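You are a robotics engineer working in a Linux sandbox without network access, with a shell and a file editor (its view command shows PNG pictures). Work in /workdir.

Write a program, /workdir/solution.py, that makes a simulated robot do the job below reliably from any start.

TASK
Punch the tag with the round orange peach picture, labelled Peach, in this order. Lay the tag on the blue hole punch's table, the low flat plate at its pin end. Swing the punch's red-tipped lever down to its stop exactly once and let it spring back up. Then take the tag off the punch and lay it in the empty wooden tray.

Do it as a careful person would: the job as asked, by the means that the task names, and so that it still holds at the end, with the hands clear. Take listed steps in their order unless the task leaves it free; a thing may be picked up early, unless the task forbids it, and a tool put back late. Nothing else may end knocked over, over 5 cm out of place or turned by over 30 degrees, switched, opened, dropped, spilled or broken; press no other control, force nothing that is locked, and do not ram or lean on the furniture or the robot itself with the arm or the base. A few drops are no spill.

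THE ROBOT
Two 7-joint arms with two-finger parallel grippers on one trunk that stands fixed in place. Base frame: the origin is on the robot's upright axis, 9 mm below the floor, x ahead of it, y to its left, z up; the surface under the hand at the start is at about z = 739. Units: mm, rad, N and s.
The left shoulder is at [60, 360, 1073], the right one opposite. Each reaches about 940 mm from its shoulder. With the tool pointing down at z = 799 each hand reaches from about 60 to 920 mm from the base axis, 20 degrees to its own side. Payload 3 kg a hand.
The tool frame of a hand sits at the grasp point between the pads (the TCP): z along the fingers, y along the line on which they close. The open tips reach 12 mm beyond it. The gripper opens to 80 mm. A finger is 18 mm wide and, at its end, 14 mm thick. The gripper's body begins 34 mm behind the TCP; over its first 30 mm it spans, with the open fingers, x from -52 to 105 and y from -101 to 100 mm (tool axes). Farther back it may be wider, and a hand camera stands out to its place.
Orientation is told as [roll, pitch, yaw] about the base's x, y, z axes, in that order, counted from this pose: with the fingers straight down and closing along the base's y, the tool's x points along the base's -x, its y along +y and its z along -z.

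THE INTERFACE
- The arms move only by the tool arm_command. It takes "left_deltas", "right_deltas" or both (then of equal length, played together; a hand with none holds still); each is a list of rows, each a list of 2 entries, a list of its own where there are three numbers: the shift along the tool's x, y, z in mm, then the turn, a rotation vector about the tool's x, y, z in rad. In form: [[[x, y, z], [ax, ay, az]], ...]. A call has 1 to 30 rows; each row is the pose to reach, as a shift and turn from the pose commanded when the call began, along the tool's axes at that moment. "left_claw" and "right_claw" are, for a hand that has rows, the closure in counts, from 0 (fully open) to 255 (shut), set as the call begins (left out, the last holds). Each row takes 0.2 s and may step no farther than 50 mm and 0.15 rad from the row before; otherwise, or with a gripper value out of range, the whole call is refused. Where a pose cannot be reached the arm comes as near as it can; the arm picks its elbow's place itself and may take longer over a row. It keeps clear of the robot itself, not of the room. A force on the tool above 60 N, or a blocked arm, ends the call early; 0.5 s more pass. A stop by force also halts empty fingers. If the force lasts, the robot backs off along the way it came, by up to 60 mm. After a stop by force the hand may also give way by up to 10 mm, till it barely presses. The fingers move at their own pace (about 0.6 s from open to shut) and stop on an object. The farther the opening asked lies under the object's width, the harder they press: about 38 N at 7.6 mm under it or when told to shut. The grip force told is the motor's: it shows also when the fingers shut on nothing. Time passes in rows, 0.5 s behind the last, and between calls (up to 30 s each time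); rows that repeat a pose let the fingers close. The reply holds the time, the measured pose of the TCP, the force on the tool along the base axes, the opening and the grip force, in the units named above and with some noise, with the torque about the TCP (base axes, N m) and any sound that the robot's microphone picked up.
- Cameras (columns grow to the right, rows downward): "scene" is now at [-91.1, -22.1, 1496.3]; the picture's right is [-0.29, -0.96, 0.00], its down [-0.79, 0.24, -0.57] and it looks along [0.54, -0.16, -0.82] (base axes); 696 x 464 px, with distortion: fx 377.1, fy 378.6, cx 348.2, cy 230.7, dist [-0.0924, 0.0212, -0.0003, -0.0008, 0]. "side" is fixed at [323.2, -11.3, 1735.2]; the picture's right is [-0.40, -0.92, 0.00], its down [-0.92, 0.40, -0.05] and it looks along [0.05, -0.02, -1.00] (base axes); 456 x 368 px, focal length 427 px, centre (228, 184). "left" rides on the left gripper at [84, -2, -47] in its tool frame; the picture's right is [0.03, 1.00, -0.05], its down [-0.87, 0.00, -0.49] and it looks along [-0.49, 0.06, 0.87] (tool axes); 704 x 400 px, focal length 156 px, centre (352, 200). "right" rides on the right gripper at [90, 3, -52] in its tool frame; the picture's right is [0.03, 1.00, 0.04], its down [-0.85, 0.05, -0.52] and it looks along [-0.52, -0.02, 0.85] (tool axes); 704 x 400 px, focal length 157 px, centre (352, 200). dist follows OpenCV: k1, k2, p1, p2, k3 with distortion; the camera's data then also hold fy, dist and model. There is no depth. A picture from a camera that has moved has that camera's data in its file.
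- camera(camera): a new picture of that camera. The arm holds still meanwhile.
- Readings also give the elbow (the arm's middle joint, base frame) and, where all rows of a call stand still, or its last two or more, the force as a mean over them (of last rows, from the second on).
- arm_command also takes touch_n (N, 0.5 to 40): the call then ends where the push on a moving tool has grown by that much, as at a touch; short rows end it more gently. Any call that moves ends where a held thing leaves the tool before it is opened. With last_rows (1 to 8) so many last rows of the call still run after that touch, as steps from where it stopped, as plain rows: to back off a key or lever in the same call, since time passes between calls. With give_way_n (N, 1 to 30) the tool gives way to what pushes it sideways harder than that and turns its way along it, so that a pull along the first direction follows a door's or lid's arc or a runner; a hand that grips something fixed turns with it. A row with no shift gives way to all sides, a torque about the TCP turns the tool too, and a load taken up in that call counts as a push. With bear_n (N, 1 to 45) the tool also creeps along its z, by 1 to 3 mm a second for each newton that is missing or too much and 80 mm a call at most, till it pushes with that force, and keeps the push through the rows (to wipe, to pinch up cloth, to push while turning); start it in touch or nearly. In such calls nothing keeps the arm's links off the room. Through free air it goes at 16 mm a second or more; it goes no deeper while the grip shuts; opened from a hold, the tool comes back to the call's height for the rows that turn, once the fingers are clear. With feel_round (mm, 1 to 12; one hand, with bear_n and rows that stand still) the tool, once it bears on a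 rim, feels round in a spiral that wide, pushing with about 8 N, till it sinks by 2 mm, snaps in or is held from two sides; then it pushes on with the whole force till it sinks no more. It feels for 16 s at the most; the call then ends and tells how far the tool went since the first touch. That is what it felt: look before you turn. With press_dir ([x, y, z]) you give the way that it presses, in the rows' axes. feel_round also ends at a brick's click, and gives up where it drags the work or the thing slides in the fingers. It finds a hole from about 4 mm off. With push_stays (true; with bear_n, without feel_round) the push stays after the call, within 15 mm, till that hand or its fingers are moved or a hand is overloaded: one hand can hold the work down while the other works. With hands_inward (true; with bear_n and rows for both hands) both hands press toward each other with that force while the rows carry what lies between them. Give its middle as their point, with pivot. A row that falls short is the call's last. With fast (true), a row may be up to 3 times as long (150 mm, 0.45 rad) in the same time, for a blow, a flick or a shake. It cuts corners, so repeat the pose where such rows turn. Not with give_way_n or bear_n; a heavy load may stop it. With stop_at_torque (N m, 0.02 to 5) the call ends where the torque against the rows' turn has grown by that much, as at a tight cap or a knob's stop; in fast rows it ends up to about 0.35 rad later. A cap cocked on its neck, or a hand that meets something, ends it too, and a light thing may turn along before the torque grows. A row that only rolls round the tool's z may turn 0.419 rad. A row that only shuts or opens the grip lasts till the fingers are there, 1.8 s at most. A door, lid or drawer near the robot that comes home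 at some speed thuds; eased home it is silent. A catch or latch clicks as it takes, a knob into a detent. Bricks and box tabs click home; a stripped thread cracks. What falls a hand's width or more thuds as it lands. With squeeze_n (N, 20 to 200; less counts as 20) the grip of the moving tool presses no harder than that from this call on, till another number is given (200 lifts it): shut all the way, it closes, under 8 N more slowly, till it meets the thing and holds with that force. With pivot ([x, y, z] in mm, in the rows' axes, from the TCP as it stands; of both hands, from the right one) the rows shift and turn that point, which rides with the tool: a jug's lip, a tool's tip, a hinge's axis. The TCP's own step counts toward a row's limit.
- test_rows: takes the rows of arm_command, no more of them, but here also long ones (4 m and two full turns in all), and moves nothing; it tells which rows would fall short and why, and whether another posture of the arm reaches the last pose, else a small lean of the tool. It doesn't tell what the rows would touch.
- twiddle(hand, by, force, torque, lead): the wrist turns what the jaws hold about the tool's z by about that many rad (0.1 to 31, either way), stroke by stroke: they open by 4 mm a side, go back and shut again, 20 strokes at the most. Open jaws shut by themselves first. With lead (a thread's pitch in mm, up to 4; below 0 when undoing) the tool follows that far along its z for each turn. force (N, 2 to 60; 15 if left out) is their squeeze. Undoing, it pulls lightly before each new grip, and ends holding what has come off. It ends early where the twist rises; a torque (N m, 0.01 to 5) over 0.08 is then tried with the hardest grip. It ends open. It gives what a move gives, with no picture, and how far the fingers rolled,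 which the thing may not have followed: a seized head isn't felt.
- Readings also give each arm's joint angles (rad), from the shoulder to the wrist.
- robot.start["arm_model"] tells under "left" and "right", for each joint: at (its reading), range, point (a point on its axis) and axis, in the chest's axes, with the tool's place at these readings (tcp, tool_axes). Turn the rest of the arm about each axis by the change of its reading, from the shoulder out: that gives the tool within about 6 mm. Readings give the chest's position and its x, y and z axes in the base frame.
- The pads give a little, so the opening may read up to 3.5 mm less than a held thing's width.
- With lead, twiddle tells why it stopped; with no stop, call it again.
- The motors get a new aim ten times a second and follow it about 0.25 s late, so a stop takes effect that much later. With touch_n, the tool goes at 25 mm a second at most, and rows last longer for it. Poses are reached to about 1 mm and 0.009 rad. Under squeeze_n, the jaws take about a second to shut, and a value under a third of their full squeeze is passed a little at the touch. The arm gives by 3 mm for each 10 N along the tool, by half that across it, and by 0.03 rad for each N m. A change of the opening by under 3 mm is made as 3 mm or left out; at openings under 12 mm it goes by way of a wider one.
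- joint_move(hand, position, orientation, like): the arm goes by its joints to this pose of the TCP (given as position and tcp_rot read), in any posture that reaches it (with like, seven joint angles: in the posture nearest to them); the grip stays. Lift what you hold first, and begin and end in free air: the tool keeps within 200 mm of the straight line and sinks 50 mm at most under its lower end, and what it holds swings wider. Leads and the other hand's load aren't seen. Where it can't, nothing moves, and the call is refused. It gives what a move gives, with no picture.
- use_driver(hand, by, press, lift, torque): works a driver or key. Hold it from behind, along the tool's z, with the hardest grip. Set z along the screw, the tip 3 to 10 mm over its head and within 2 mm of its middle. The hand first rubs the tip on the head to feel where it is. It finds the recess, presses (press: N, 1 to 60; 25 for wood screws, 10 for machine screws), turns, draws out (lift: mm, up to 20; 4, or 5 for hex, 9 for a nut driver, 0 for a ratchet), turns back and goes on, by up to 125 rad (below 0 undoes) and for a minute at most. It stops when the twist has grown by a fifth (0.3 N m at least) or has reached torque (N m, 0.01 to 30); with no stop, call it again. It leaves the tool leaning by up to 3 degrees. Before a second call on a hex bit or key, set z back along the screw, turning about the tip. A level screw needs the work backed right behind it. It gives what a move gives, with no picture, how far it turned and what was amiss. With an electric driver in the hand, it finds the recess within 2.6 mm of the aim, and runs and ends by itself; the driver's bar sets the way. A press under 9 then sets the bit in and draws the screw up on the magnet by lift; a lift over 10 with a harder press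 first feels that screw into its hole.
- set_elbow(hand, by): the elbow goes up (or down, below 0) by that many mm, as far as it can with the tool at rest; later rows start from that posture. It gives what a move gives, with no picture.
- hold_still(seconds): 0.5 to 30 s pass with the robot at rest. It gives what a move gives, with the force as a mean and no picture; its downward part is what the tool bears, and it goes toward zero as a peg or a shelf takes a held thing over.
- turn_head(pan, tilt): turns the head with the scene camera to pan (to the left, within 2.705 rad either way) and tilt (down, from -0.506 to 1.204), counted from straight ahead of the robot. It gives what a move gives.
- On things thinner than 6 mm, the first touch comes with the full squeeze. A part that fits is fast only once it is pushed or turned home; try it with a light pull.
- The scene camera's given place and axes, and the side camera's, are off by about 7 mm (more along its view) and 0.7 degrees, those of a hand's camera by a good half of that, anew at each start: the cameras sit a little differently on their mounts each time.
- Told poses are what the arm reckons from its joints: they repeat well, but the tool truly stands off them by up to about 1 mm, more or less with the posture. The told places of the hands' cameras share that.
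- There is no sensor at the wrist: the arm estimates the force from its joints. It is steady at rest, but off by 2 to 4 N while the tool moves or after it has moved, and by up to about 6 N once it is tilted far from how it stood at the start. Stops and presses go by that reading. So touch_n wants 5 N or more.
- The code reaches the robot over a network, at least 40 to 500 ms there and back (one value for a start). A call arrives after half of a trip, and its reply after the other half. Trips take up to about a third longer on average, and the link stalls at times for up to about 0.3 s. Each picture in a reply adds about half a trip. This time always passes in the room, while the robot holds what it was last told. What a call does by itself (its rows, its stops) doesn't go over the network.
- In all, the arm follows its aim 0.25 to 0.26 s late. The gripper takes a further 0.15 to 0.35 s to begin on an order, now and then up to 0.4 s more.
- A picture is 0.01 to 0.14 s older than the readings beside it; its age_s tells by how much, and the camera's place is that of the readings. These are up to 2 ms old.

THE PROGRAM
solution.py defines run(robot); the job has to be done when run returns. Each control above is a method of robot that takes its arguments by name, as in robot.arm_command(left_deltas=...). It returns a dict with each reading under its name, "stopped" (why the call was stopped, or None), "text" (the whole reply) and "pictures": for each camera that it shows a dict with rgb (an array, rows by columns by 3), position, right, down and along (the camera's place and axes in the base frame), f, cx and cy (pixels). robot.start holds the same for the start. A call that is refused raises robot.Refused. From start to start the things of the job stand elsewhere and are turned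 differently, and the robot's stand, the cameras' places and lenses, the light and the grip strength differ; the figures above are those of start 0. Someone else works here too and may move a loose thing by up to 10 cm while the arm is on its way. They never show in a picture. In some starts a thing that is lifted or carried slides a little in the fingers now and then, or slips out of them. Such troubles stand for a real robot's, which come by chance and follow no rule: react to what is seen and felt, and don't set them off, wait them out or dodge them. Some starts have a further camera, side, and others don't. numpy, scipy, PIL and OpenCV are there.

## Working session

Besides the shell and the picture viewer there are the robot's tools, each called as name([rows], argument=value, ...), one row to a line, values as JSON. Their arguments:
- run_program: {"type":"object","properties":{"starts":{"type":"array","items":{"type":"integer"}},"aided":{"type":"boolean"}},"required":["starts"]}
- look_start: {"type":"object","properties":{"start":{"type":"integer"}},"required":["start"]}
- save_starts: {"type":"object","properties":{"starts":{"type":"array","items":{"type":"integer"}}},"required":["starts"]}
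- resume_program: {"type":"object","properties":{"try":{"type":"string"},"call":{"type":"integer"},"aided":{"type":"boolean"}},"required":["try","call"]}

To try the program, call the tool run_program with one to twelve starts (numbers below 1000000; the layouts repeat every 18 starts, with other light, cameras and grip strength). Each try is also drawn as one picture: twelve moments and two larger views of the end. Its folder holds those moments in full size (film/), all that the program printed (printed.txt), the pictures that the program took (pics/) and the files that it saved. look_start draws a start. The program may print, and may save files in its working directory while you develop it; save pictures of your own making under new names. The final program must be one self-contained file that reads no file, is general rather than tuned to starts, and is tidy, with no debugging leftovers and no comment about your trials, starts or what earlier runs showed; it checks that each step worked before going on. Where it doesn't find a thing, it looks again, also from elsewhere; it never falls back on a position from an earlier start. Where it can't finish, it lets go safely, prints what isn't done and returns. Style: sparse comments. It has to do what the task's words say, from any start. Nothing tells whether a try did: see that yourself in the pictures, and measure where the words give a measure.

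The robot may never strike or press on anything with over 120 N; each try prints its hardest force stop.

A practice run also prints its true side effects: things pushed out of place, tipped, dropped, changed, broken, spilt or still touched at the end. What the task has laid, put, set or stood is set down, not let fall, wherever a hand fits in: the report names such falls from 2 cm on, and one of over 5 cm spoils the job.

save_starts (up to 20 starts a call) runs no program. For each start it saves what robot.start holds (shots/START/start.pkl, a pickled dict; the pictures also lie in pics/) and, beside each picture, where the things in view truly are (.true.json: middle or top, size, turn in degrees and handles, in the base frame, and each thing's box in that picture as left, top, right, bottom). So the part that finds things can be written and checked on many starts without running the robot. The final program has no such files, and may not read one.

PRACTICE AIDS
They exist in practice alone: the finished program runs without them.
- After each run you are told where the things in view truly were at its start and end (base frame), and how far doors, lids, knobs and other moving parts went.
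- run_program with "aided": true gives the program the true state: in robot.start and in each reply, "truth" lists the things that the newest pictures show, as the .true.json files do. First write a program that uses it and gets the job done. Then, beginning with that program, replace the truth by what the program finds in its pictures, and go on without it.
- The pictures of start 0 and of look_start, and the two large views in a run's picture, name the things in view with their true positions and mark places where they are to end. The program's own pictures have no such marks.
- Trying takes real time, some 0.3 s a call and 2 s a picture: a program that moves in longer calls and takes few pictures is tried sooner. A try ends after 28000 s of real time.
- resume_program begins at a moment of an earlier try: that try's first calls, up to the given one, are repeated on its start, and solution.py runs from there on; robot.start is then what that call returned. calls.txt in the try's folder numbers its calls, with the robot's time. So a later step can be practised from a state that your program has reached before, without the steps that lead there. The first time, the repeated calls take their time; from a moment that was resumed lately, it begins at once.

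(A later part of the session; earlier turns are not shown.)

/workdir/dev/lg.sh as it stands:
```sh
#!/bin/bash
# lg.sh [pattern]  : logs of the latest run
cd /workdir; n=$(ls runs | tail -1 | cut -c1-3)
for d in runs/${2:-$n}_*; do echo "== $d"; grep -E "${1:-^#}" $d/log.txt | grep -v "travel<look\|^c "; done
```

run_program(starts=[26], aided=true)

```text
start 26: the program ran to its end; ended at 236 s after 174 calls; force stops 0; side effects: none; picture: runs/036_start26/film.png
truly, at the start (base frame, mm): peach tag middle [554.0, 269.0, 813.0], its own corners [[496.0, 296.0, 813.0], [502.0, 231.0, 813.0], [611.0, 241.0, 813.0], [605.0, 306.0, 813.0]], 100% lying open; tag punch's table top [520.0, 90.0, 806.0], turned -89.0 degrees; tag punch lever middle [616.0, 92.0, 862.0], turned to -0.0 degrees (shut 0.0, open 21.0); wooden tag tray middle [539.0, -232.0, 803.0], turned -32.0 degrees; thread take-up link middle [747.0, -387.0, 1070.0], slid to 0.0 (shut -2.0, open 38.0); thread tension dial middle [749.0, -448.0, 1042.0], turned to 90.0 degrees (shut 0.0, open 180.0); bobbin cover middle [722.0, -392.0, 875.0], slid to 0.0 (shut 0.0, open 38.0); brown thread bobbin middle [742.0, -391.0, 865.0], turned -89.0 degrees; presser foot middle [799.0, -390.0, 914.0], slid to 6.5 (shut 0.0, open 9.0); accessory drawer middle [773.0, -321.0, 835.0], slid to 0.0 (shut 0.0, open 59.0); feed dog middle [783.0, -390.0, 874.0], slid to -0.0 (shut -1.0, open 3.0); cream ribbon reel middle [554.0, 269.0, 803.0], turned -89.0 degrees; stitch width dial middle [742.0, -537.0, 1010.0], turned to 96.0 degrees (shut 0.0, open 120.0); presser foot lever middle [901.0, -375.0, 971.0], turned to 70.0 degrees (shut 0.0, open 70.0); plum tag middle [722.0, -54.0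, 793.0], its own corners [[668.0, -20.0, 793.0], [666.0, -85.0, 793.0], [776.0, -88.0, 793.0], [778.0, -24.0, 793.0]], 100% lying open; tag punch middle [592.0, 91.0, 822.0], turned -89.0 degrees
truly, at the end (base frame, mm): peach tag middle [544.0, -240.0, 798.0], its own corners [[516.0, -182.0, 798.0], [480.0, -237.0, 798.0], [572.0, -297.0, 798.0], [608.0, -243.0, 798.0]], 100% lying open; tag punch's table top [521.0, 90.0, 806.0], turned -89.0 degrees; tag punch lever middle [616.0, 92.0, 863.0], turned to -0.0 degrees (shut 0.0, open 21.0); wooden tag tray middle [539.0, -232.0, 803.0], turned -32.0 degrees; tag punch middle [592.0, 91.0, 822.0], turned -89.0 degrees; plum tag middle [722.0, -54.0, 793.0], its own corners [[668.0, -20.0, 793.0], [666.0, -85.0, 793.0], [776.0, -88.0, 793.0], [778.0, -24.0, 793.0]], 100% lying open; lemon tag middle [717.0, 33.0, 793.0], its own corners [[658.0, 57.0, 793.0], [667.0, -7.0, 793.0], [776.0, 8.0, 793.0], [767.0, 72.0, 793.0]], 100% lying open; apple tag middle [719.0, 119.0, 793.0], its own corners [[664.0, 152.0, 793.0], [663.0, 87.0, 793.0], [773.0, 86.0, 793.0], [774.0, 151.0, 793.0]], 100% lying open; cream ribbon reel middle [554.0, 269.0, 803.0], turned -89.0 degrees; thread take-up link middle [747.0, -387.0, 1070.0], slid to 0.0 (shut -2.0, open 38.0)
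truly, parts that move: tag punch lever turns from 0 (shut) to 21 (open) degrees: -0 at the start, -0 to 21 on the way, -0 at the end; thread take-up link slides from -2 (shut) to 38 (open) mm: 0 at the start, 0 to 0 on the way, 0 at the end; thread tension dial turns from 0 (shut) to 180 (open) degrees: 90 at the start, 90 to 90 on the way, 90 at the end; bobbin cover slides from 0 (shut) to 38 (open) mm: 0 at the start, 0 to 0 on the way, 0 at the end; presser foot slides from 0 (shut) to 9 (open) mm: 6.5 at the start, 6.5 to 6.5 on the way, 6.5 at the end; accessory drawer slides from 0 (shut) to 59 (open) mm: 0 at the start, 0 to 0 on the way, 0 at the end; feed dog slides from -1 (shut) to 3 (open) mm: -0 at the start, -0 to -0 on the way, -0 at the end; stitch width dial turns from 0 (shut) to 120 (open) degrees: 96 at the start, 96 to 96 on the way, 96 at the end
```

```bash
cd /workdir; dev/lg.sh '^#|Error' | grep 'SETBACK\|Error\|calib\|survey' | cut -c1-110 | head
```

```text
# 32 calib 5 [ 0.   -0.01  0.    0.44 -0.75 -1.74] 0.98
# 51 survey punch err [-0.9  1.5 -2.1  0.3  5.5] tray err [ 3.9  1.8 -2.1 -0.6  6.3] desk err -2.1
```

```bash
cd /workdir/dev; ls; cat final.py; cat ed.py; grep -n "on_level\|def ray\|\.ray(" *.py; grep -n "if self.room(goal\[0\]" *.py; wc -l p*.py
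```

```text
bak1
bak2
build.sh
cfg.py
common.py
crop.py
e1.py
e2.py
e3.py
e4.py
e5.py
e6.py
e7.py
e8.py
ed.py
final.py
harness.py
ik.py
inj.py
lg.sh
lib0.py
o1.txt
o2.txt
p0_head.py
p1_vision.py
p2_arm.py
p3_job.py
pics.py
rv.py
t1.py
t10.py
t11.py
t2.py
t3.py
t4.py
t5.py
t6.py
t7.py
t8.py
t9.py
import re,ast
s=''.join(open(f'/workdir/dev/{f}').read() for f in ('p0_head.py','p1_vision.py','p2_arm.py','p3_job.py'))
s=s.replace('def note(*a):\n    pass\n\n\n','')
s=re.sub(r'(?m)^ *note\(.*\n','',s)
open('/workdir/solution.py','w').write(s)
T=ast.parse(s)
names=[n.name for n in ast.walk(T) if isinstance(n,(ast.FunctionDef,ast.ClassDef))]+[n.id for n in ast.walk(T) if isinstance(n,ast.Name) and n.id.isupper()]
print('unused:',{n for n in names if len(re.findall(r'\b'+n+r'\b',s))<2})
for f in ast.walk(T):
    if isinstance(f,ast.FunctionDef):
        st={n.id for n in ast.walk(f) if isinstance(n,ast.Name) and isinstance(n.ctx,ast.Store)}|{a.arg for a in f.args.args}
        ld={n.id for n in ast.walk(f) if isinstance(n,ast.Name) and isinstance(n.ctx,ast.Load)}
        if st-ld-{'_','self'}: print(f.name,st-ld)
print(len(s.split('\n')),'lines; long:',[i+1 for i,l in enumerate(s.split('\n')) if len(l)>120],'note' in s)
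def sub(f,*pairs):
    s=open('/workdir/dev/'+f).read()
    for a,b in zip(pairs[::2],pairs[1::2]):
        assert a in s,a
        s=s.replace(a,b)
    open('/workdir/dev/'+f,'w').write(s)
def between(f,a,b,new):
    s=open('/workdir/dev/'+f).read();i=s.index(a);j=s.index(b,i+1) if b else len(s)
    open('/workdir/dev/'+f,'w').write(s[:i]+new+s[j:])
p0_head.py:64:    def ray(self, pixels):
p0_head.py:68:    def on_level(self, pixels, z):
p0_head.py:69:        ray = self.ray(pixels)
p3_job.py:449:            if self.room(goal[0] + rim @ axes.T).min() > 8 and self.route(*(lane.pose(-12, h, 40, 46) for h in (48, -11))):
   85 p0_head.py
  323 p1_vision.py
  140 p2_arm.py
  550 p3_job.py
    7 pics.py
 1105 total
```

```bash
cd /workdir/dev; cat p0_head.py
```

```text
"""Punch the peach tag and lay it in the wooden tray."""
import contextlib
import itertools

import cv2
import numpy as np
from scipy import ndimage
from scipy.optimize import least_squares, minimize
from scipy.spatial.transform import Rotation

UP = np.array([0.0, 0.0, 1.0])
DOWN = np.diag([-1.0, 1.0, -1.0])


def about(axis, degrees):
    return Rotation.from_euler(axis, degrees, degrees=True).as_matrix()


def unit(v):
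    return v / np.linalg.norm(v, axis=-1, keepdims=True)


def bearing(v):
    return np.degrees(np.arctan2(v[1], v[0]))


def wrap(degrees, period=360):
    return (degrees + period / 2) % period - period / 2


def first(candidates):
    return next(filter(None, candidates), None)


def correlation(a, b):
    a, b = a - a.mean(), b - b.mean()
    return float((a * b).sum() / np.sqrt((a * a).sum() * (b * b).sum() + 1e-9))


class View:
    """A picture with its camera; mount corrects the camera's turn and place in its own axes."""

    def __init__(self, picture, mount=np.zeros(6)):
        self.rgb = np.asarray(picture["rgb"], np.float32)
        self.told_axes = np.array([picture[k] for k in ("right", "down", "along")], float).T
        self.told_place = np.array(picture["position"], float)
        self.focal = np.array([picture["f"], picture.get("fy", picture["f"])])
        self.centre = np.array([picture["cx"], picture["cy"]]) - 0.5
        self.dist = picture.get("dist")
        self.remount(mount)

    def remount(self, mount):
        self.axes = self.told_axes @ Rotation.from_rotvec(mount[:3]).as_matrix()
        self.place = self.told_place + self.told_axes @ mount[3:]

    def project(self, points):
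        q = (points - self.place) @ self.axes
        xy = q[..., :2] / np.maximum(q[..., 2:], 1.0)
        if self.dist is not None:
            r2 = np.minimum((xy ** 2).sum(-1, keepdims=True), 4.0)
            xy = xy * (1 + self.dist[0] * r2 + self.dist[1] * r2 ** 2)
        return xy * self.focal + self.centre

    def ray(self, pixels):
        xy = (pixels - self.centre) / self.focal
        return np.concatenate([xy, np.ones_like(xy[..., :1])], -1) @ self.axes.T

    def on_level(self, pixels, z):
        ray = self.ray(pixels)
        return self.place + ray * (z - self.place[2]) / ray[..., 2:]

    def at(self, pixels):
        """Colours at these pixels; NaN outside the picture."""
        flat = np.clip(pixels, -9, 9999).reshape(-1, 2).astype(np.float32)
        rows = np.resize(flat, (len(flat) // 1024 + 1, 1024, 2))
        out = cv2.remap(self.rgb, rows, None, cv2.INTER_LINEAR, borderValue=(np.nan,) * 3)
        return out.reshape(-1, 3)[:len(flat)].reshape(pixels.shape[:-1] + (3,))

    def colours(self, points):
        return self.at(self.project(points))


def level_grid(z, step, xs=(230, 950), ys=(-620, 620)):
    x, y = np.meshgrid(np.arange(*xs, step), np.arange(*ys, step), indexing="ij")
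    return np.stack([x, y, np.full(x.shape, float(z))], -1)
```

```bash
cd /workdir/dev; cat p1_vision.py p2_arm.py
```

```text
class Box:
    """Middle of the underside, heading, pitch and roll in degrees, length, width and height."""

    def __init__(self, *numbers):
        self.numbers = np.hstack(numbers).astype(float)
        self.centre, self.size = self.numbers[:3], self.numbers[6:]
        self.heading, self.length, self.width = self.numbers[[3, 6, 7]]
        self.axes = about("ZYX", self.numbers[3:6])

    def point(self, shares):
        return self.centre + (np.asarray(shares) * self.size) @ self.axes.T

    def turned_round(self):
        heading, pitch, roll = self.numbers[3:6]
        return Box(self.centre, wrap(heading + 180), -pitch, -roll, self.size)

    def facing(self, heading):
        return self if abs(wrap(self.heading - heading)) <= 90 else self.turned_round()

    def gap(self, points):
        """Level distance of points from the outline, below 0 inside it."""
        beyond = np.abs((points - self.centre) @ about("z", self.heading))[..., :2] - self.size[:2] / 2
        return np.linalg.norm(np.maximum(beyond, 0), axis=-1) + np.minimum(beyond.max(-1), 0)


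# The round orange fruit (O) and the green leaves (v) as printed on the tag.
PEACH_SKETCH = (".........vvv..vv.",
                ".........vvvvvv..",
                ".........vvv.....",
                ".......OO..v..vv.",
                "......OOOOO...vv.",
                "......OOOOO..vvv.",
                "......OOOOO..vv.v",
                "........OOO.vv..v",
                "............v..vv")
TAG_SIZE = np.array([102.0, 60.3, 0.0])
PUNCH_SIZE = np.array([160.5, 68.0, 12.0])
TRAY_SIZE = np.array([156.0, 129.0, 17.5])
NEAR_END, FRUIT = (-0.5, 0, 0), (0.0, 0.1, 0)
CORNERS = [(u, v, 0) for u in (-0.5, 0.5) for v in (-0.5, 0.5)]
REEL_RADIUS = 38.0
TRAY_FLOOR, TRAY_WALL = 4.0, 6.0

# Places on the punch: along its plate from the middle, across, and above the desk.
BACK_STOP = np.array([-14.7, 0.0, 11.8])
PIVOT = np.array([-46.0, 0.0, 46.7])
PRESS_POINT = np.array([54.0, 0.0, 78.0])
RED_TIP = Box(48, 0, 73, 0, -13.7, 0, 47, 30.6, 0)
LEVER_SWING = 21.0


def on_punch(punch, place):
    return punch.centre + punch.axes @ place * punch.length / PUNCH_SIZE[0]


def paper(rgb):
    return rgb[..., 0] / 255


def blue(rgb):
    return (rgb[..., 1] + rgb[..., 2] - 2 * rgb[..., 0]) / (rgb.sum(-1) + 60) - 0.2 * paper(rgb) ** 4


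def red(rgb):
    return (rgb[..., 0] - rgb[..., 1]) / 255


def orange(rgb):
    return (rgb[..., 0] - rgb[..., 2]) / 255 * paper(rgb) ** 3


def wood(rgb):
    return (0.4 * rgb[..., 0] + 0.6 * rgb[..., 1] - 0.8 * rgb[..., 2]) / (rgb[..., 1] + 60)


class Outline:
    """Places round a box, as shares of its size, where a colour field falls off toward the outside."""

    def __init__(self, field, along, foot=0.0, part=lambda shares: shares):
        rows = [(s / 2, v, 0, s, 0, 0) for s in (-1, 1) for v in np.linspace(-0.42, 0.42, len(along))]
        rows = np.array(rows + [(u, s / 2, 0, 0, s, 0) for s in (-1, 1) for u in along])
        self.field, self.outward = field, rows[:, 3:]
        self.low, self.high = part(rows[:, :3] + foot * UP), part(rows[:, :3] + UP)


# The middle of the tag's long sides is left out: its support shows there.
PAPER = Outline(paper, np.r_[np.linspace(-0.47, -0.27, 8), np.linspace(0.27, 0.47, 8)])
PLATE = Outline(blue, np.linspace(-0.46, 0.46, 24), foot=0.5)
HANDLE = Outline(red, np.linspace(-0.4, 0.4, 10), part=lambda shares: RED_TIP.point(shares) / PUNCH_SIZE)
RIM = Outline(wood, np.linspace(-0.42, 0.42, 20))
TAG, PUNCH, TRAY = [PAPER], [PLATE, HANDLE], [RIM]

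SLIDES = (12, 12, 0, 9, 0, 0, 0, 0, 0)
STANDS = (12, 12, 12, 9, 0, 0, 0, 0, 0)
LIES_ANY_WAY = (12, 12, 12, 9, 9, 6, 0, 0, 0)


class Edges:
    """Where a view shows the silhouette of a box, sought within reach mm of the guess."""

    def __init__(self, view, box, outline, reach):
        self.view = view
        outward = outline.outward @ box.axes.T
        facing = ((view.place - box.point(outline.low)) * outward).sum(1, keepdims=True) > 0
        self.shares = np.where(facing, outline.low, outline.high)
        points = box.point(self.shares)
        pixels = view.project(points)
        tangent = unit(view.project(points + np.cross(box.axes[:, 2], outward)) - pixels + 1e-9)
        normal = tangent[:, ::-1] * [1, -1]
        per_mm = ((view.project(points + outward) - pixels) * normal).sum(1)
        self.normal = normal * np.sign(per_mm)[:, None]
        span = np.clip(np.abs(per_mm) * reach, 2.5, 18)[:, None]
        steps = np.arange(-span.max() - 2, span.max() + 2, 0.2)
        line = pixels[:, None] + steps[:, None] * self.normal[:, None]
        profile = outline.field(sum(view.at(line + s * tangent[:, None]) for s in (-1, 0, 1)) / 3)
        fall = np.nan_to_num(-ndimage.gaussian_filter1d(profile, 4, order=1))
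        peaks = fall * (fall == ndimage.maximum_filter1d(fall, 5)) * np.maximum(1 - 0.6 * (steps / span) ** 2, 0)
        self.pixels = pixels + steps[peaks.argmax(1), None] * self.normal
        self.seen = peaks.max(1) > max(0.2 * np.percentile(peaks.max(1), 75), 0.003)

    def misses(self, box):
        return ((self.view.project(box.point(self.shares)) - self.pixels) * self.normal).sum(1) * self.seen

    def support(self, box, tolerance=1.2):
        """Share of each side that lies on an edge in the picture."""
        return (self.seen & (np.abs(self.misses(box)) < tolerance)).reshape(4, -1).mean(1)


def softened(misses):
    return np.sign(misses) * np.sqrt(np.log1p((misses / 0.6) ** 2))


def fit(views, guess, outlines, spread, reaches=(8, 4, 2)):
    """Fits a box to its edges; spread tells how unsure each of its numbers is, 0 for fixed."""
    spread = np.array(spread, float)
    box, change = guess, np.zeros(9)
    for reach in reaches:
        edges = [Edges(view, box, outline, reach) for view in views for outline in outlines]

        def residuals(x):
            trial = Box(guess.numbers + x * spread)
            return np.hstack([softened(e.misses(trial) * 2 / reach) for e in edges] + [x])

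        change = least_squares(residuals, change, max_nfev=30).x
        box = Box(guess.numbers + change * spread)
    box.edges = edges
    box.support = np.mean([e.support(box) for e in edges], 0)
    return box


def calibrate(sightings):
    """The hand camera's mount and the tag that together explain sightings from several sides."""
    spread = np.array([0.01, 0.01, 0.01, 6, 6, 6, 30, 30, 30, 9, 9, 9, 9, 6, 0, 1])
    guess = np.r_[np.zeros(6), sightings[0].numbers, 0]
    edges, change = [s.edges[0] for s in sightings], np.zeros(16)

    def apply(x):
        numbers = guess + x * spread
        for e in edges:
            e.view.remount(numbers[:6])
        return numbers[:6], Box(numbers[6:15]), numbers[15]

    def residuals(x, weight):
        _, trial, glow = apply(x)
        return np.hstack([softened((e.misses(trial) + glow * e.seen) * weight) / weight for e in edges] + [x])

    for weight in (0.1, 0.4, 1):
        change = least_squares(residuals, change, args=(weight,), max_nfev=40).x
        mount, tag, _ = apply(change)
        edges = [Edges(e.view, tag, PAPER, 2.5) for e in edges]
    return mount, tag, min(e.support(tag, 1.8).mean() for e in edges)


def side_contrasts(view, outline, centres, headings, sizes, margin):
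    """How much each side of these level rectangles stands out."""
    shares, outward = outline.low[1::2], outline.outward[1::2]
    turns = about("z", np.reshape(headings, (-1, 1)))
    inner, outer = (outline.field(view.colours(centres[:, None] + np.einsum(
        "nij,nmj->nmi", turns, shares * sizes[:, None] + m * outward))) for m in (-margin, margin))
    return np.nan_to_num(inner - outer).reshape(len(centres), 4, -1).mean(2)


def blobs(image, grid, small, large, count):
    image = np.nan_to_num(image, nan=float(np.nanmedian(image)))
    response = cv2.GaussianBlur(image, None, small) - cv2.GaussianBlur(image, None, large)
    peaks = (response == ndimage.maximum_filter(response, int(2 * large))) & (response > 0.012)
    return grid[peaks][np.argsort(-response[peaks])[:count]]


def combinations(*choices):
    return [a.ravel() for a in np.meshgrid(*choices)]


def best_of(scored):
    return max(scored, key=lambda pair: pair[0])[1] if scored else None


def desk_height(views, low, high):
    """The level at which the views agree best about the pattern on the desk."""
    def agreement(z):
        maps = []
        for view in views:
            grey = np.sqrt(view.colours(level_grid(z, 6)).mean(-1))
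            known = np.isfinite(grey).astype(np.float32)
            grey = np.nan_to_num(grey)
            local = cv2.GaussianBlur(grey, None, 6) / (cv2.GaussianBlur(known, None, 6) + 1e-6)
            maps.append(cv2.GaussianBlur((grey - local) * known, None, 1.2))
        return sum(correlation(a, b) for n, a in enumerate(maps) for b in maps[:n])

    return max(np.arange(low, high, 5.0), key=agreement)


def peach_likeness(view, tag):
    """How well the tag's print agrees with the sketch, in redness and in ink, up to 1."""
    u, v = np.meshgrid(np.linspace(-0.41, 0.41, 43), np.linspace(-0.365, 0.365, 23))
    rgb = view.colours(tag.point(np.stack([u, v, 0 * u], -1)))
    if np.isnan(rgb).any():
        return 0.0
    darkest = rgb.min(-1)
    white = np.median(rgb[darkest >= np.percentile(darkest, 60)], 0) + 1
    r, g, b = cv2.resize(rgb / white, (17, 9), interpolation=cv2.INTER_AREA).reshape(-1, 3).T
    fruit, leaf = (np.array([c == mark for c in "".join(PEACH_SKETCH)], float) for mark in "Ov")
    return max(min(correlation((r - g)[::way], fruit - 0.35 * leaf), correlation(-b[::way], fruit + 0.55 * leaf))
               for way in (1, -1))


def fruit_spots(view, level):
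    grid = level_grid(level, 2.5)
    rgb = view.colours(grid)
    return np.vstack([blobs(field(rgb), grid, 2.5, 7, 10) for field in (red, orange)])


def find_tag(view, desk):
    heading, scale, across, along = combinations(np.arange(-90, 90, 5), np.arange(0.86, 1.3, 0.08),
                                                 (-11, -7, 7, 11), (-5, 0, 5))
    found = []
    for fruit in fruit_spots(view, desk + 15):
        offsets = np.einsum("nij,nj->ni", about("z", heading[:, None]), np.c_[along, across, 0 * along])
        sizes = scale[:, None] * TAG_SIZE
        sides = side_contrasts(view, PAPER, fruit + offsets, heading, sizes, 4)
        contrast = sides.mean(1) + sides.min(1)
        n = contrast.argmax()
        if contrast[n] < 0.2:
            continue
        tag = fit([view], Box(fruit + offsets[n], heading[n], 0, 0, sizes[n]), TAG, (9, 9, 0, 9, 0, 0, 9, 6, 0))
        likeness = peach_likeness(view, tag)
        if likeness > 0.6 and tag.support.mean() > 0.5 and 1.4 < tag.length / tag.width < 2:
            found.append((likeness, tag))
    return best_of(found)


def find_print(view, desk, size):
    """The likeliest tag by its print alone, which also shows on a ground as light as its paper."""
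    guesses = [Box(fruit - about("z", heading) @ (FRUIT * size), heading, 0, 0, size)
               for fruit in fruit_spots(view, desk + 10) for heading in range(0, 360, 12)]
    return max(guesses, key=lambda tag: peach_likeness(view, tag), default=None)


def measure_tag(views, guess):
    """How the tag lies, by its outline where that shows and else by its print; None if it isn't there."""
    def moved(x):
        return Box(guess.numbers + np.r_[x, 0, 0, 0] * LIES_ANY_WAY)

    def likeness(tag):
        return np.mean([peach_likeness(view, tag) for view in views])

    change = np.zeros(6)
    for step in (0.7, 0.3):
        change = minimize(lambda x: 0.005 * x[4:] @ x[4:] - likeness(moved(x)), change, method="Nelder-Mead",
                          options={"initial_simplex": change + step * np.eye(7, 6), "maxfev": 250}).x
    by_print = moved(change)
    tag = max((fit(views, start, TAG, LIES_ANY_WAY, (14, 8, 4, 2, 2)) for start in (by_print, guess)),
              key=lambda t: t.support.mean())
    support = min(e.support(tag, 1.6).mean() for e in tag.edges)
    note("measure", support, np.array([peach_likeness(v, t) for t in (tag, by_print) for v in views]), by_print.numbers[:6] - tag.numbers[:6])
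    if support > 0.5 and likeness(tag) > max(likeness(by_print) - 0.17, 0.33):
        return tag
    return by_print if likeness(by_print) > 0.66 else None


def find_punch(view, desk, scales=(0.95, 1.0, 1.05, 1.1)):
    grid = level_grid(desk + RED_TIP.centre[2] * np.mean(scales), 3)
    heading, scale = combinations(np.arange(-180, 180, 4), scales)
    offsets, sizes = about("z", heading[:, None]) @ RED_TIP.centre * scale[:, None], scale[:, None] * PUNCH_SIZE
    found = []
    for tip in blobs(red(view.colours(grid)), grid, 4, 10, 8):
        contrast = np.sort(side_contrasts(view, PLATE, tip - offsets, heading, sizes, 8))[:, 1:].mean(1)
        n = contrast.argmax()
        if contrast[n] > 0.05:
            punch = fit([view], Box(tip - offsets[n], heading[n], 0, 0, sizes[n]), PUNCH, SLIDES, (10, 5, 3))
            if min(e.support(punch).mean() for e in punch.edges) > 0.3:
                found.append((contrast[n] + punch.support.mean(), punch))
    return best_of(found)


def tray_sized(box, scale):
    return np.abs(box.size / (scale * TRAY_SIZE) - 1).max() < 0.145


def find_tray(view, desk, scale):
    step, height = 3, scale * TRAY_SIZE[2]
    grid = level_grid(desk + height / 2, step)
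    rgb = np.nan_to_num(view.colours(grid))
    field = cv2.GaussianBlur(wood(rgb), None, 1)
    found = []
    for level in np.arange(0.12, 0.42, 0.02):
        mask = cv2.morphologyEx(ndimage.binary_fill_holes(field > level).astype(np.uint8), cv2.MORPH_OPEN,
                                cv2.getStructuringElement(cv2.MORPH_ELLIPSE, (11, 11)))
        labels, count = ndimage.label(mask)
        for n in range(1, count + 1):
            cells = labels == n
            middle, (length, width), heading = cv2.minAreaRect(grid[cells][:, :2].astype(np.float32))
            if length < width:
                length, width, heading = width, length, heading + 90
            if 125 < length < 215 and 100 < width < 175 and cells.sum() * step ** 2 > 0.88 * length * width:
                tray = fit([view], Box(middle, desk, heading, 0, 0, length, width, height), TRAY,
                           (10, 10, 0, 6, 0, 0, 12, 12, 0), (10, 5, 3))
                r, _, b = rgb[cells].mean(0)
                if tray.support.mean() > 0.5 and tray_sized(tray, scale):
                    found.append(((r - b) / r - 0.3 * b / 255 + 0.1 * tray.support.mean(), tray))
    return best_of(found)


class Setback(Exception):
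    """A move didn't go as meant; the step may be tried again."""


class GiveUp(Exception):
    """The job can't be finished."""


def leaning(heading, lean, roll=90):
    """Fingers one above the other, leaning toward the heading, with the camera on their right."""
    return about("ZYZ", [heading, -lean, roll]) @ DOWN


def raised(pose, height):
    return pose[0] + height * UP, pose[1]


def between(start, end, share):
    turn = Rotation.from_matrix(end[1] @ start[1].T).as_rotvec()
    return start[0] + (end[0] - start[0]) * share, Rotation.from_rotvec(turn * share).as_matrix() @ start[1]


def halfway(start, end):
    """The pose between two others, on the way round that the wrist's range allows."""
    turns = [axes @ DOWN for _, axes in (start, end)]
    yaw = np.mean([wrap(bearing((m[0, 0] + m[1, 1], m[1, 0] - m[0, 1])) - 100) + 100 for m in turns])
    fingers = unit(start[1][:, 2] + end[1][:, 2])
    lean = np.degrees(np.arccos(min(-fingers[2], 1)))
    return (start[0] + end[0]) / 2, leaning(bearing(fingers), lean, yaw - bearing(fingers))


def line(start, end, step):
    turn = Rotation.from_matrix(end[1] @ start[1].T).magnitude()
    count = int(np.ceil(max(np.linalg.norm(end[0] - start[0]) / step, turn / 0.13, 1)))
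    return [between(start, end, n / count) for n in range(1, count + 1)]


class Arm:
    """A pose is a pair of the TCP's place and the tool's axes."""

    def __init__(self, robot, side):
        self.robot, self.side = robot, side
        self.read(robot.start)
        self.aim = self.pose

    def read(self, reply):
        axes = Rotation.from_euler("xyz", reply[self.side + "_tcp_rot"]).as_matrix() @ DOWN
        self.pose = np.array(reply[self.side + "_position"], float), axes
        self.force = np.array(reply[self.side + "_wrist_force"], float)
        self.opening = reply[self.side + "_grip_width"]

    def rows(self, poses):
        place, axes = self.aim
        rows, last = [], np.zeros(3)
        for p, a in poses:
            turn = Rotation.from_matrix(axes.T @ a).as_rotvec()
            last = turn - 2 * np.pi * unit(turn) if np.linalg.norm(turn - last) > np.pi else turn
            rows.append([((p - place) @ axes).tolist(), last.tolist()])
        return {self.side + "_deltas": rows}

    def reaches(self, poses):
        return "fall short" not in self.robot.test_rows(**self.rows(poses))["text"]

    def follow(self, poses, opening=None, may_stop=False, **options):
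        """Returns whether the move was stopped."""
        if opening is not None:
            options[self.side + "_claw"] = int(round(255 * (1 - opening / 80)))
        for n in range(0, len(poses), 30):
            part = poses[n:n + 30]
            reply = self.robot.arm_command(**self.rows(part), **options)
            self.read(reply)
            short = np.linalg.norm(self.pose[0] - part[-1][0]) > 6 + 0.4 * np.linalg.norm(self.force)
            self.aim = self.pose if reply["stopped"] or short else part[-1]
            if reply["stopped"] or short:
                if may_stop:
                    return True
                raise Setback(reply["stopped"] or "the arm fell short")
        return False

    def move(self, *poses, step=35, **options):
        legs = zip((self.aim,) + poses, poses)
        return self.follow([pose for start, end in legs for pose in line(start, end, step)], **options)

    def shift(self, by, **options):
        return self.move((self.aim[0] + by, self.aim[1]), **options)

    def grip(self, opening):
        self.follow([self.aim] * 5, opening, may_stop=True)

    def settle(self):
        """Comes to rest in free air and takes the measured pose as the commanded one."""
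        self.follow([self.aim], may_stop=True)
        self.aim = self.pose

    def unwind(self, place):
        """Goes by the joints to this place, fingers down, in the posture nearest to the first one."""
        self.read(self.robot.joint_move(hand=self.side, position=place.tolist(), orientation=[0, 0, 0],
                                        like=list(self.robot.start[self.side + "_joint angles"])))
        self.aim = self.pose

    def holds(self):
        return 0.35 < self.opening < 5


class Lane:
    """Poses of the leaning hand by its lower fingertip: how far along a heading, and how high."""

    def __init__(self, origin, floor, heading):
        self.origin, self.heading = np.r_[origin[:2], floor], heading
        self.ahead = about("z", heading)[:, 0]

    def along(self, points):
        return (points - self.origin) @ self.ahead

    def pose(self, along, height, lean, opening=0):
        axes = leaning(self.heading, lean)
        return self.origin + along * self.ahead + height * UP - axes @ (0, opening / 2, FINGERTIP), axes


FINGERTIP, FINGER_THICKNESS, FINGER_WIDTH = 12.0, 14.0, 18.0
HAND_BODY = np.array([(x, y, -38) for x in (-52, 0, 55, 110) for y in (-100, -50, 0, 50, 100)
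                      if x < 100 or abs(y) < 60], float)


def resting_tip_height(lean):
    """Height of the lower pad's tip when the finger's back rests on the desk."""
    return FINGER_THICKNESS * np.sin(np.radians(lean)) + 1


def lowest_tip_height(lean):
    """Height of the shut fingertips at which the hand's body just clears the desk."""
    return 100 * np.sin(np.radians(lean)) - 54.5 * np.cos(np.radians(lean)) + 2.5


def bowed(length, lean, share):
    """Run and rise of a held card whose end rests on a top: straight at share 0, end flat at 1."""
    slope = np.radians(90 - lean) * (1 - share * (1 - np.linspace(0, 1, 40) ** 2))
    return length * np.cos(slope).mean(), length * np.sin(slope).mean()
```

```bash
cd /workdir/dev; sed -n 1,300p p3_job.py
```

```text
SHOULDER = np.array([60.0, -360.0, 1073.0])
REST, PARKING = (420, -80), (380, 680)
OVERHANG = 28.0

# Distance, turn, lean and roll of the hand for the pictures that calibrate its camera.
ROUND_THE_TAG = ((170, 0, 25, -70), (150, 30, 35, -20), (130, 0, 25, 110), (190, -20, 45, 40),
                 (120, -50, 45, 90), (150, 10, 30, -45), (140, 0, 22, 150), (130, -10, 30, 20))


def apart(a, b):
    return np.linalg.norm((a.centre - b.centre)[:2]) + abs(wrap(a.heading - b.heading, 180))


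def note(*a):
    pass


class Job:
    def __init__(self, robot):
        self.robot = robot
        self.arm, self.spare_arm = Arm(robot, "right"), Arm(robot, "left")
        self.mount = np.zeros(6)
        self.desk = self.desk_front = self.scale = self.tag = self.reel = self.punch = self.tray = None
        self.free_length = 0.0
        self.deepest_swing = 0.0
        self.tag_touched = False

    # Moving about

    def clear(self, pose):
        """Whether the hand and its load are above the low things on the desk and off the punch."""
        reach = FINGERTIP + self.free_length
        half = self.arm.opening / 2 + FINGER_THICKNESS
        front = [(0, -half, FINGERTIP), (0, half, FINGERTIP)] + [(x, 0, reach) for x in (-32, 0, 32)]
        return self.free(pose[0] + np.r_[HAND_BODY, front] @ pose[1].T, 25)

    def free(self, points, height):
        along, aside, above = ((points - self.punch.centre) @ self.punch.axes).T
        at_lever = (np.abs(aside) < 36) & (along > -76) & (along < 125)
        return np.all(above > np.where(at_lever, 95 + 0.3 * along, np.where(self.punch.gap(points) < 20, 22, height)))

    def fits(self, pose):
        return self.free(pose[0] + HAND_BODY @ pose[1].T, -9)

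    def room(self, points):
        """Level distance from the punch, the tray and the reel that bore the tag."""
        to_reel = np.linalg.norm((points - self.reel)[..., :2], axis=-1) - REEL_RADIUS
        return np.min([self.punch.gap(points), self.tray.gap(points), to_reel], 0)

    def route(self, pose, *onward):
        """The lowest clear way to a pose that the arm can follow: straight, or bent back or forward."""
        start = self.arm.aim
        middle = halfway(start, pose)
        if self.punch is None:
            return [middle, pose] if self.arm.reaches([middle, pose]) else None
        ahead = self.punch.axes[:, 0]
        routes = []
        for bend in (0, -abs((pose[0] - start[0]) @ ahead) / 2 - 5, 70):
            for level in min(start[0][2], pose[0][2]) + np.arange(0, 200, 12):
                stops = [(np.r_[place[:2], max(place[2], level)], axes)
                         for place, axes in (start, (middle[0] + bend * ahead, middle[1]), pose)]
                if all(map(self.clear, line(*stops[:2], 15) + line(*stops[1:], 15))):
                    break
            routes.append((level, stops + [pose]))
        return first(route for _, route in sorted(routes, key=lambda r: r[0]) if self.arm.reaches([*route, *onward]))

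    def travel(self, *choices, **options):
        """Goes to the first of these poses that is in reach."""
        route = first(map(self.route, choices))
        if route is None:
            raise Setback("a place is out of reach")
        self.arm.move(*route, **options)
        self.arm.settle()

    def withdraw(self):
        """Backs the hand off and up to its place of rest, and brings the arm into an easy posture."""
        place, axes = self.arm.aim
        rest = np.r_[REST, self.desk + 250]
        behind = place - 25 * axes[:, 2] * (1, 1, 0)
        with contextlib.suppress(self.robot.Refused):
            self.arm.move((behind, axes), (np.r_[behind[:2], max(place[2], self.desk + 190)], axes), may_stop=True)
            self.arm.move((rest, DOWN), may_stop=True)
            if self.arm.pose[0][2] > self.desk + 180:
                self.arm.unwind(rest)

    # Finding things

    def view(self, camera="right"):
        picture = self.robot.camera(camera=camera)["pictures"][camera]
        return View(picture, self.mount * (camera == "right"))

    def look(self, target, distance, turn=0, lean=20, roll=50):
        """A picture from the hand, which leans away from its shoulder as far as its reach asks."""
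        distance += self.free_length
        offset = (60 - 0.3 * distance, 0, distance)
        lean -= max(520 - np.linalg.norm((target - SHOULDER)[:2]), 0) / 7
        stances = [leaning(bearing(target - SHOULDER) + turn - aside, max(lean + more, 0), roll + aside / 2)
                   for aside, more in ((0, 0), (0, -15), (40, 10), (turn, 20), (0, -45), (80, 20))]
        self.travel(*[(target - axes @ offset, axes) for axes in stances], opening=0)
        return self.view()

    def overviews(self):
        yield self.view("scene")
        for x, y in ((480, 100), (450, -200), (480, 330), (620, 150)):
            yield self.look(np.array([x, y, self.desk]), 250, lean=25)
            self.robot.turn_head(pan=float(np.arctan2(y, x)), tilt=0.95)
            yield self.view("scene")

    def search(self, finder, name, *views):
        for view in itertools.chain(views, self.overviews()):
            found = finder(view, self.desk)
            if found:
                return found
        raise Setback(f"the {name} was not found")

    def confirm(self, box, outlines):
        """The box as the hand now sees it, or None if it is no longer there."""
        seen = fit([self.view()], box, outlines, SLIDES, (6, 3, 2))
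        note("confirm", seen.support, seen.numbers[:4] - box.numbers[:4])
        ends, sides = seen.support.reshape(2, 2).max(1)
        return seen if apart(seen, box) < 9 and min(ends, sides) > 0.45 else None

    def hover(self, pose, box, outlines, measure):
        """Goes to a pose over the punch or the tray; returns whether that still stands where it did."""
        self.travel(pose, step=25)
        if not self.confirm(box, outlines):
            if apart(measure(), box) > 5:
                return False
            self.travel(pose, step=25)
        return True

    def measure_camera(self):
        tag = self.search(find_tag, "peach tag")
        sightings = []
        for stance in ROUND_THE_TAG:
            view = self.look(tag.centre, *stance)
            seen = first(find_tag(view, self.desk + error) for error in (0, 15, -15, 30))
            if seen:
                tag = fit([view], seen.facing(tag.heading), TAG, np.zeros(9), (2,))
                sightings.append(tag)
            if len(sightings) == 5:
                break
        mount, tag, support = calibrate(sightings) if len(sightings) >= 4 else (None, None, 0)
        note("calib", len(sightings), mount, support)
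        if support < 0.7:
            raise Setback("the views of the peach tag don't agree")
        self.mount, self.tag = mount, tag.facing(self.punch.heading)
        self.reel, self.scale = self.tag.centre, self.tag.length / TAG_SIZE[0]

    def measure_punch(self):
        for _ in range(3):
            views = [self.look(self.punch.centre, *stance) for stance in ((220, 0, 20, 150), (200, -30, 40, 60))]
            guesses = [Box(self.punch.numbers[:6], self.scale * PUNCH_SIZE)]
            guesses += filter(None, (find_punch(view, self.desk + error, [self.scale])
                                     for view in views for error in (0, 14, -14)))
            punch = max((fit(views, guess, PUNCH, STANDS, (16, 10, 6, 3, 2)) for guess in guesses),
                        key=lambda p: p.support.mean())
            note("punch", np.array([e.support(punch).mean() for e in punch.edges]))
            if punch.support.mean() > 0.55 and min(e.support(punch).mean() for e in punch.edges) > 0.25:
                self.punch = punch
                return punch
            self.punch = self.search(find_punch, "punch")
        raise Setback("the views of the punch don't agree")

    def search_tray(self, *views):
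        return self.search(lambda view, desk: find_tray(view, desk, self.scale), "tray", *views)

    def measure_tray(self):
        for _ in range(3):
            views = [self.look(self.tray.centre, *stance) for stance in ((210, -20, 20, 150), (200, -20, 20, 60))]
            guesses = [self.tray, *filter(None, (find_tray(view, self.desk, self.scale) for view in views))]
            tray = max((fit(views, guess, TRAY, (12, 12, 0, 6, 0, 0, 6, 6, 0), (14, 8, 4, 3)) for guess in guesses
                        if self.tray.gap(guess.centre) < 60), key=lambda t: t.support.mean())
            note("tray", self, tray.support, tray.numbers)
            if tray.support.mean() > 0.65 and tray.support.min() > 0.25 and tray_sized(tray, self.scale):
                self.tray = tray
                return tray
            self.tray = self.search_tray(*views)
        raise Setback("the views of the tray don't agree")

    def locate_tag(self):
        """Measures how the tag lies, beginning where it is thought to be."""
        for _ in range(3):
            views = [self.look(self.tag.centre, *stance) for stance in ((140, 0, 22, 150), (140, -45, 35, 90))]
            for guess in itertools.chain([self.tag], (find_print(v, self.desk, self.tag.size) for v in views)):
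                tag = guess and measure_tag(views, guess)
                if tag and (peach_likeness(views[0], tag) > 0.6 or self.punch.gap(tag.centre) < 15):
                    self.tag = tag.facing(self.punch.heading)
                    note("located", self, self.tag.numbers[4:6], self.seat_error())
                    return
            self.tag = Box(self.search(find_tag, "peach tag", *views).numbers[:6], self.tag.size)
        raise Setback("the views of the peach tag don't agree")

    def seat_error(self):
        """How far the tag's end lies short of the back stop and beside it, and the tag's skew."""
        short, aside, _ = (on_punch(self.punch, BACK_STOP) - self.tag.point((0.5, 0, 0))) @ self.punch.axes
        return short, abs(aside), abs(wrap(self.tag.heading - self.punch.heading))

    def in_slot(self):
        short, aside, skew = self.seat_error()
        above = self.tag.point((0.5, 0, 0))[2] - on_punch(self.punch, BACK_STOP)[2]
        return -8 < short < 34 and aside < 45 and skew < 40 and abs(above) < 6

    # Handling the tag

    def touch(self, pose, margin):
        """Lowers the hand to a pose in which it should just touch; returns how much higher it does."""
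        self.arm.move(raised(pose, margin), step=10)
        self.arm.settle()
        touched = self.arm.move(raised(pose, -margin - 3), step=1, touch_n=6, may_stop=True)
        excess = self.arm.pose[0][2] - pose[0][2]
        note("touch", touched, excess)
        if not touched or abs(excess) > margin - 1:
            raise Setback("the desk wasn't felt where it should be")
        return excess

    def reach_under(self, lean, opening):
        """Brings the lower finger down before the tag's near end; returns the lane from that end."""
        lane = Lane(self.tag.point(NEAR_END), self.desk, self.tag.heading)
        self.travel(lane.pose(-14, 48, lean, opening), opening=opening)
        seen = self.confirm(self.tag, TAG)
        if seen and not self.overhangs():
            self.desk += self.touch(lane.pose(-14, resting_tip_height(lean), lean, opening), 9)
            self.punch = Box(self.punch.centre[:2], self.desk, self.punch.numbers[3:])
            seen = self.confirm(self.tag, TAG)
        if not seen:
            raise Setback("the tag has moved")
        self.tag = seen
        note("under", self)
        return Lane(seen.point(NEAR_END), self.desk, seen.heading)

    def scoop(self):
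        """Takes the overhanging end; the grip shuts fully only after a lift, so that the tag isn't kinked."""
        lean, opening = 40, 46
        lane = self.reach_under(lean, opening)
        self.tag_touched = True
        edge = self.tag.point(NEAR_END)[2] - self.desk
        tip = edge - 11 if self.overhangs() else max(resting_tip_height(lean) + 0.5, edge - 11)
        under = (edge - tip) * np.tan(np.radians(lean)) + 1
        self.arm.move(lane.pose(-10, tip, lean, opening), lane.pose(under, tip, lean, opening), step=4)
        self.arm.grip(5.5)
        self.arm.move(lane.pose(under + 18, tip + 25, 43), step=4)
        self.arm.grip(0)
        self.carry(11, lane.pose(25, 110, 45))

    def draw_out(self):
        """Takes the end that juts out of the punch; the back stop lets it ride up the lower pad."""
        lean, opening = 35, 28
        lane = self.reach_under(lean, opening)
        tip = resting_tip_height(lean) + 0.3
        slack = max(((on_punch(self.punch, BACK_STOP) - self.tag.point(CORNERS)) @ self.punch.axes[:, 0]).min(), 0)
        self.arm.move(lane.pose(slack + 3.5, tip, lean, opening), step=3)
        self.arm.move(lane.pose(slack + 6, tip + 8, 38, opening), lane.pose(slack + 10, 24, 44, opening), step=3)
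        self.arm.grip(0)
        self.carry(14, lane.pose(slack - 35, 35, 45), lane.pose(slack - 65, 100, 45))

    def carry(self, depth, *poses):
        if not self.arm.holds():
            raise Setback("the tag wasn't caught")
        self.free_length = self.tag.length - depth
        self.arm.move(*poses, step=12)

    def carrying(self):
        """Whether the tag is in the grip; one that has slipped out is expected below the hand."""
        if self.free_length and not self.arm.holds():
            place, axes = self.arm.pose
            self.expect_tag(np.r_[(place + 45 * axes[:, 2])[:2], self.desk], bearing(axes[:, 2]))
        elif self.tag and self.arm.holds() and not self.free_length:
            self.free_length = self.tag.length - 10
        return self.free_length > 0

    def expect_tag(self, centre, heading):
        self.tag, self.free_length = Box(centre, heading, 0, 0, self.tag.size), 0.0

    def pick_up(self):
        """Takes the tag, or first brings it to where it can be taken; returns whether it is held."""
        end = self.tag.point(NEAR_END)
        perched = end[2] > self.desk + 14
        if perched and not self.tag_touched:
            self.reel = self.tag.centre
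        juts = perched and self.room(end) > 6 and self.fits(Lane(end, self.desk, self.tag.heading).pose(0, 30, 40))
        if self.in_slot():
            self.draw_out()
        elif juts or self.overhangs():
            self.scoop()
        elif perched and np.linalg.norm(self.tag.centre - self.reel) < 55:
            self.slide(self.way_to(self.reel - 4 * self.punch.axes[:, 0], self.punch.heading), [-0.18])
        else:
            self.slide(self.way_to_edge())
        return self.carrying()

    def laying(self, lane, end, level, lean, share):
        """The pose that puts the held tag's far end at this place, bowed by this share."""
        run, rise = bowed(self.free_length, lean, share)
        return lane.pose(end - run, max(level + rise, lowest_tip_height(lean)), lean)

    def insert(self):
        stop = on_punch(self.punch, BACK_STOP)
```

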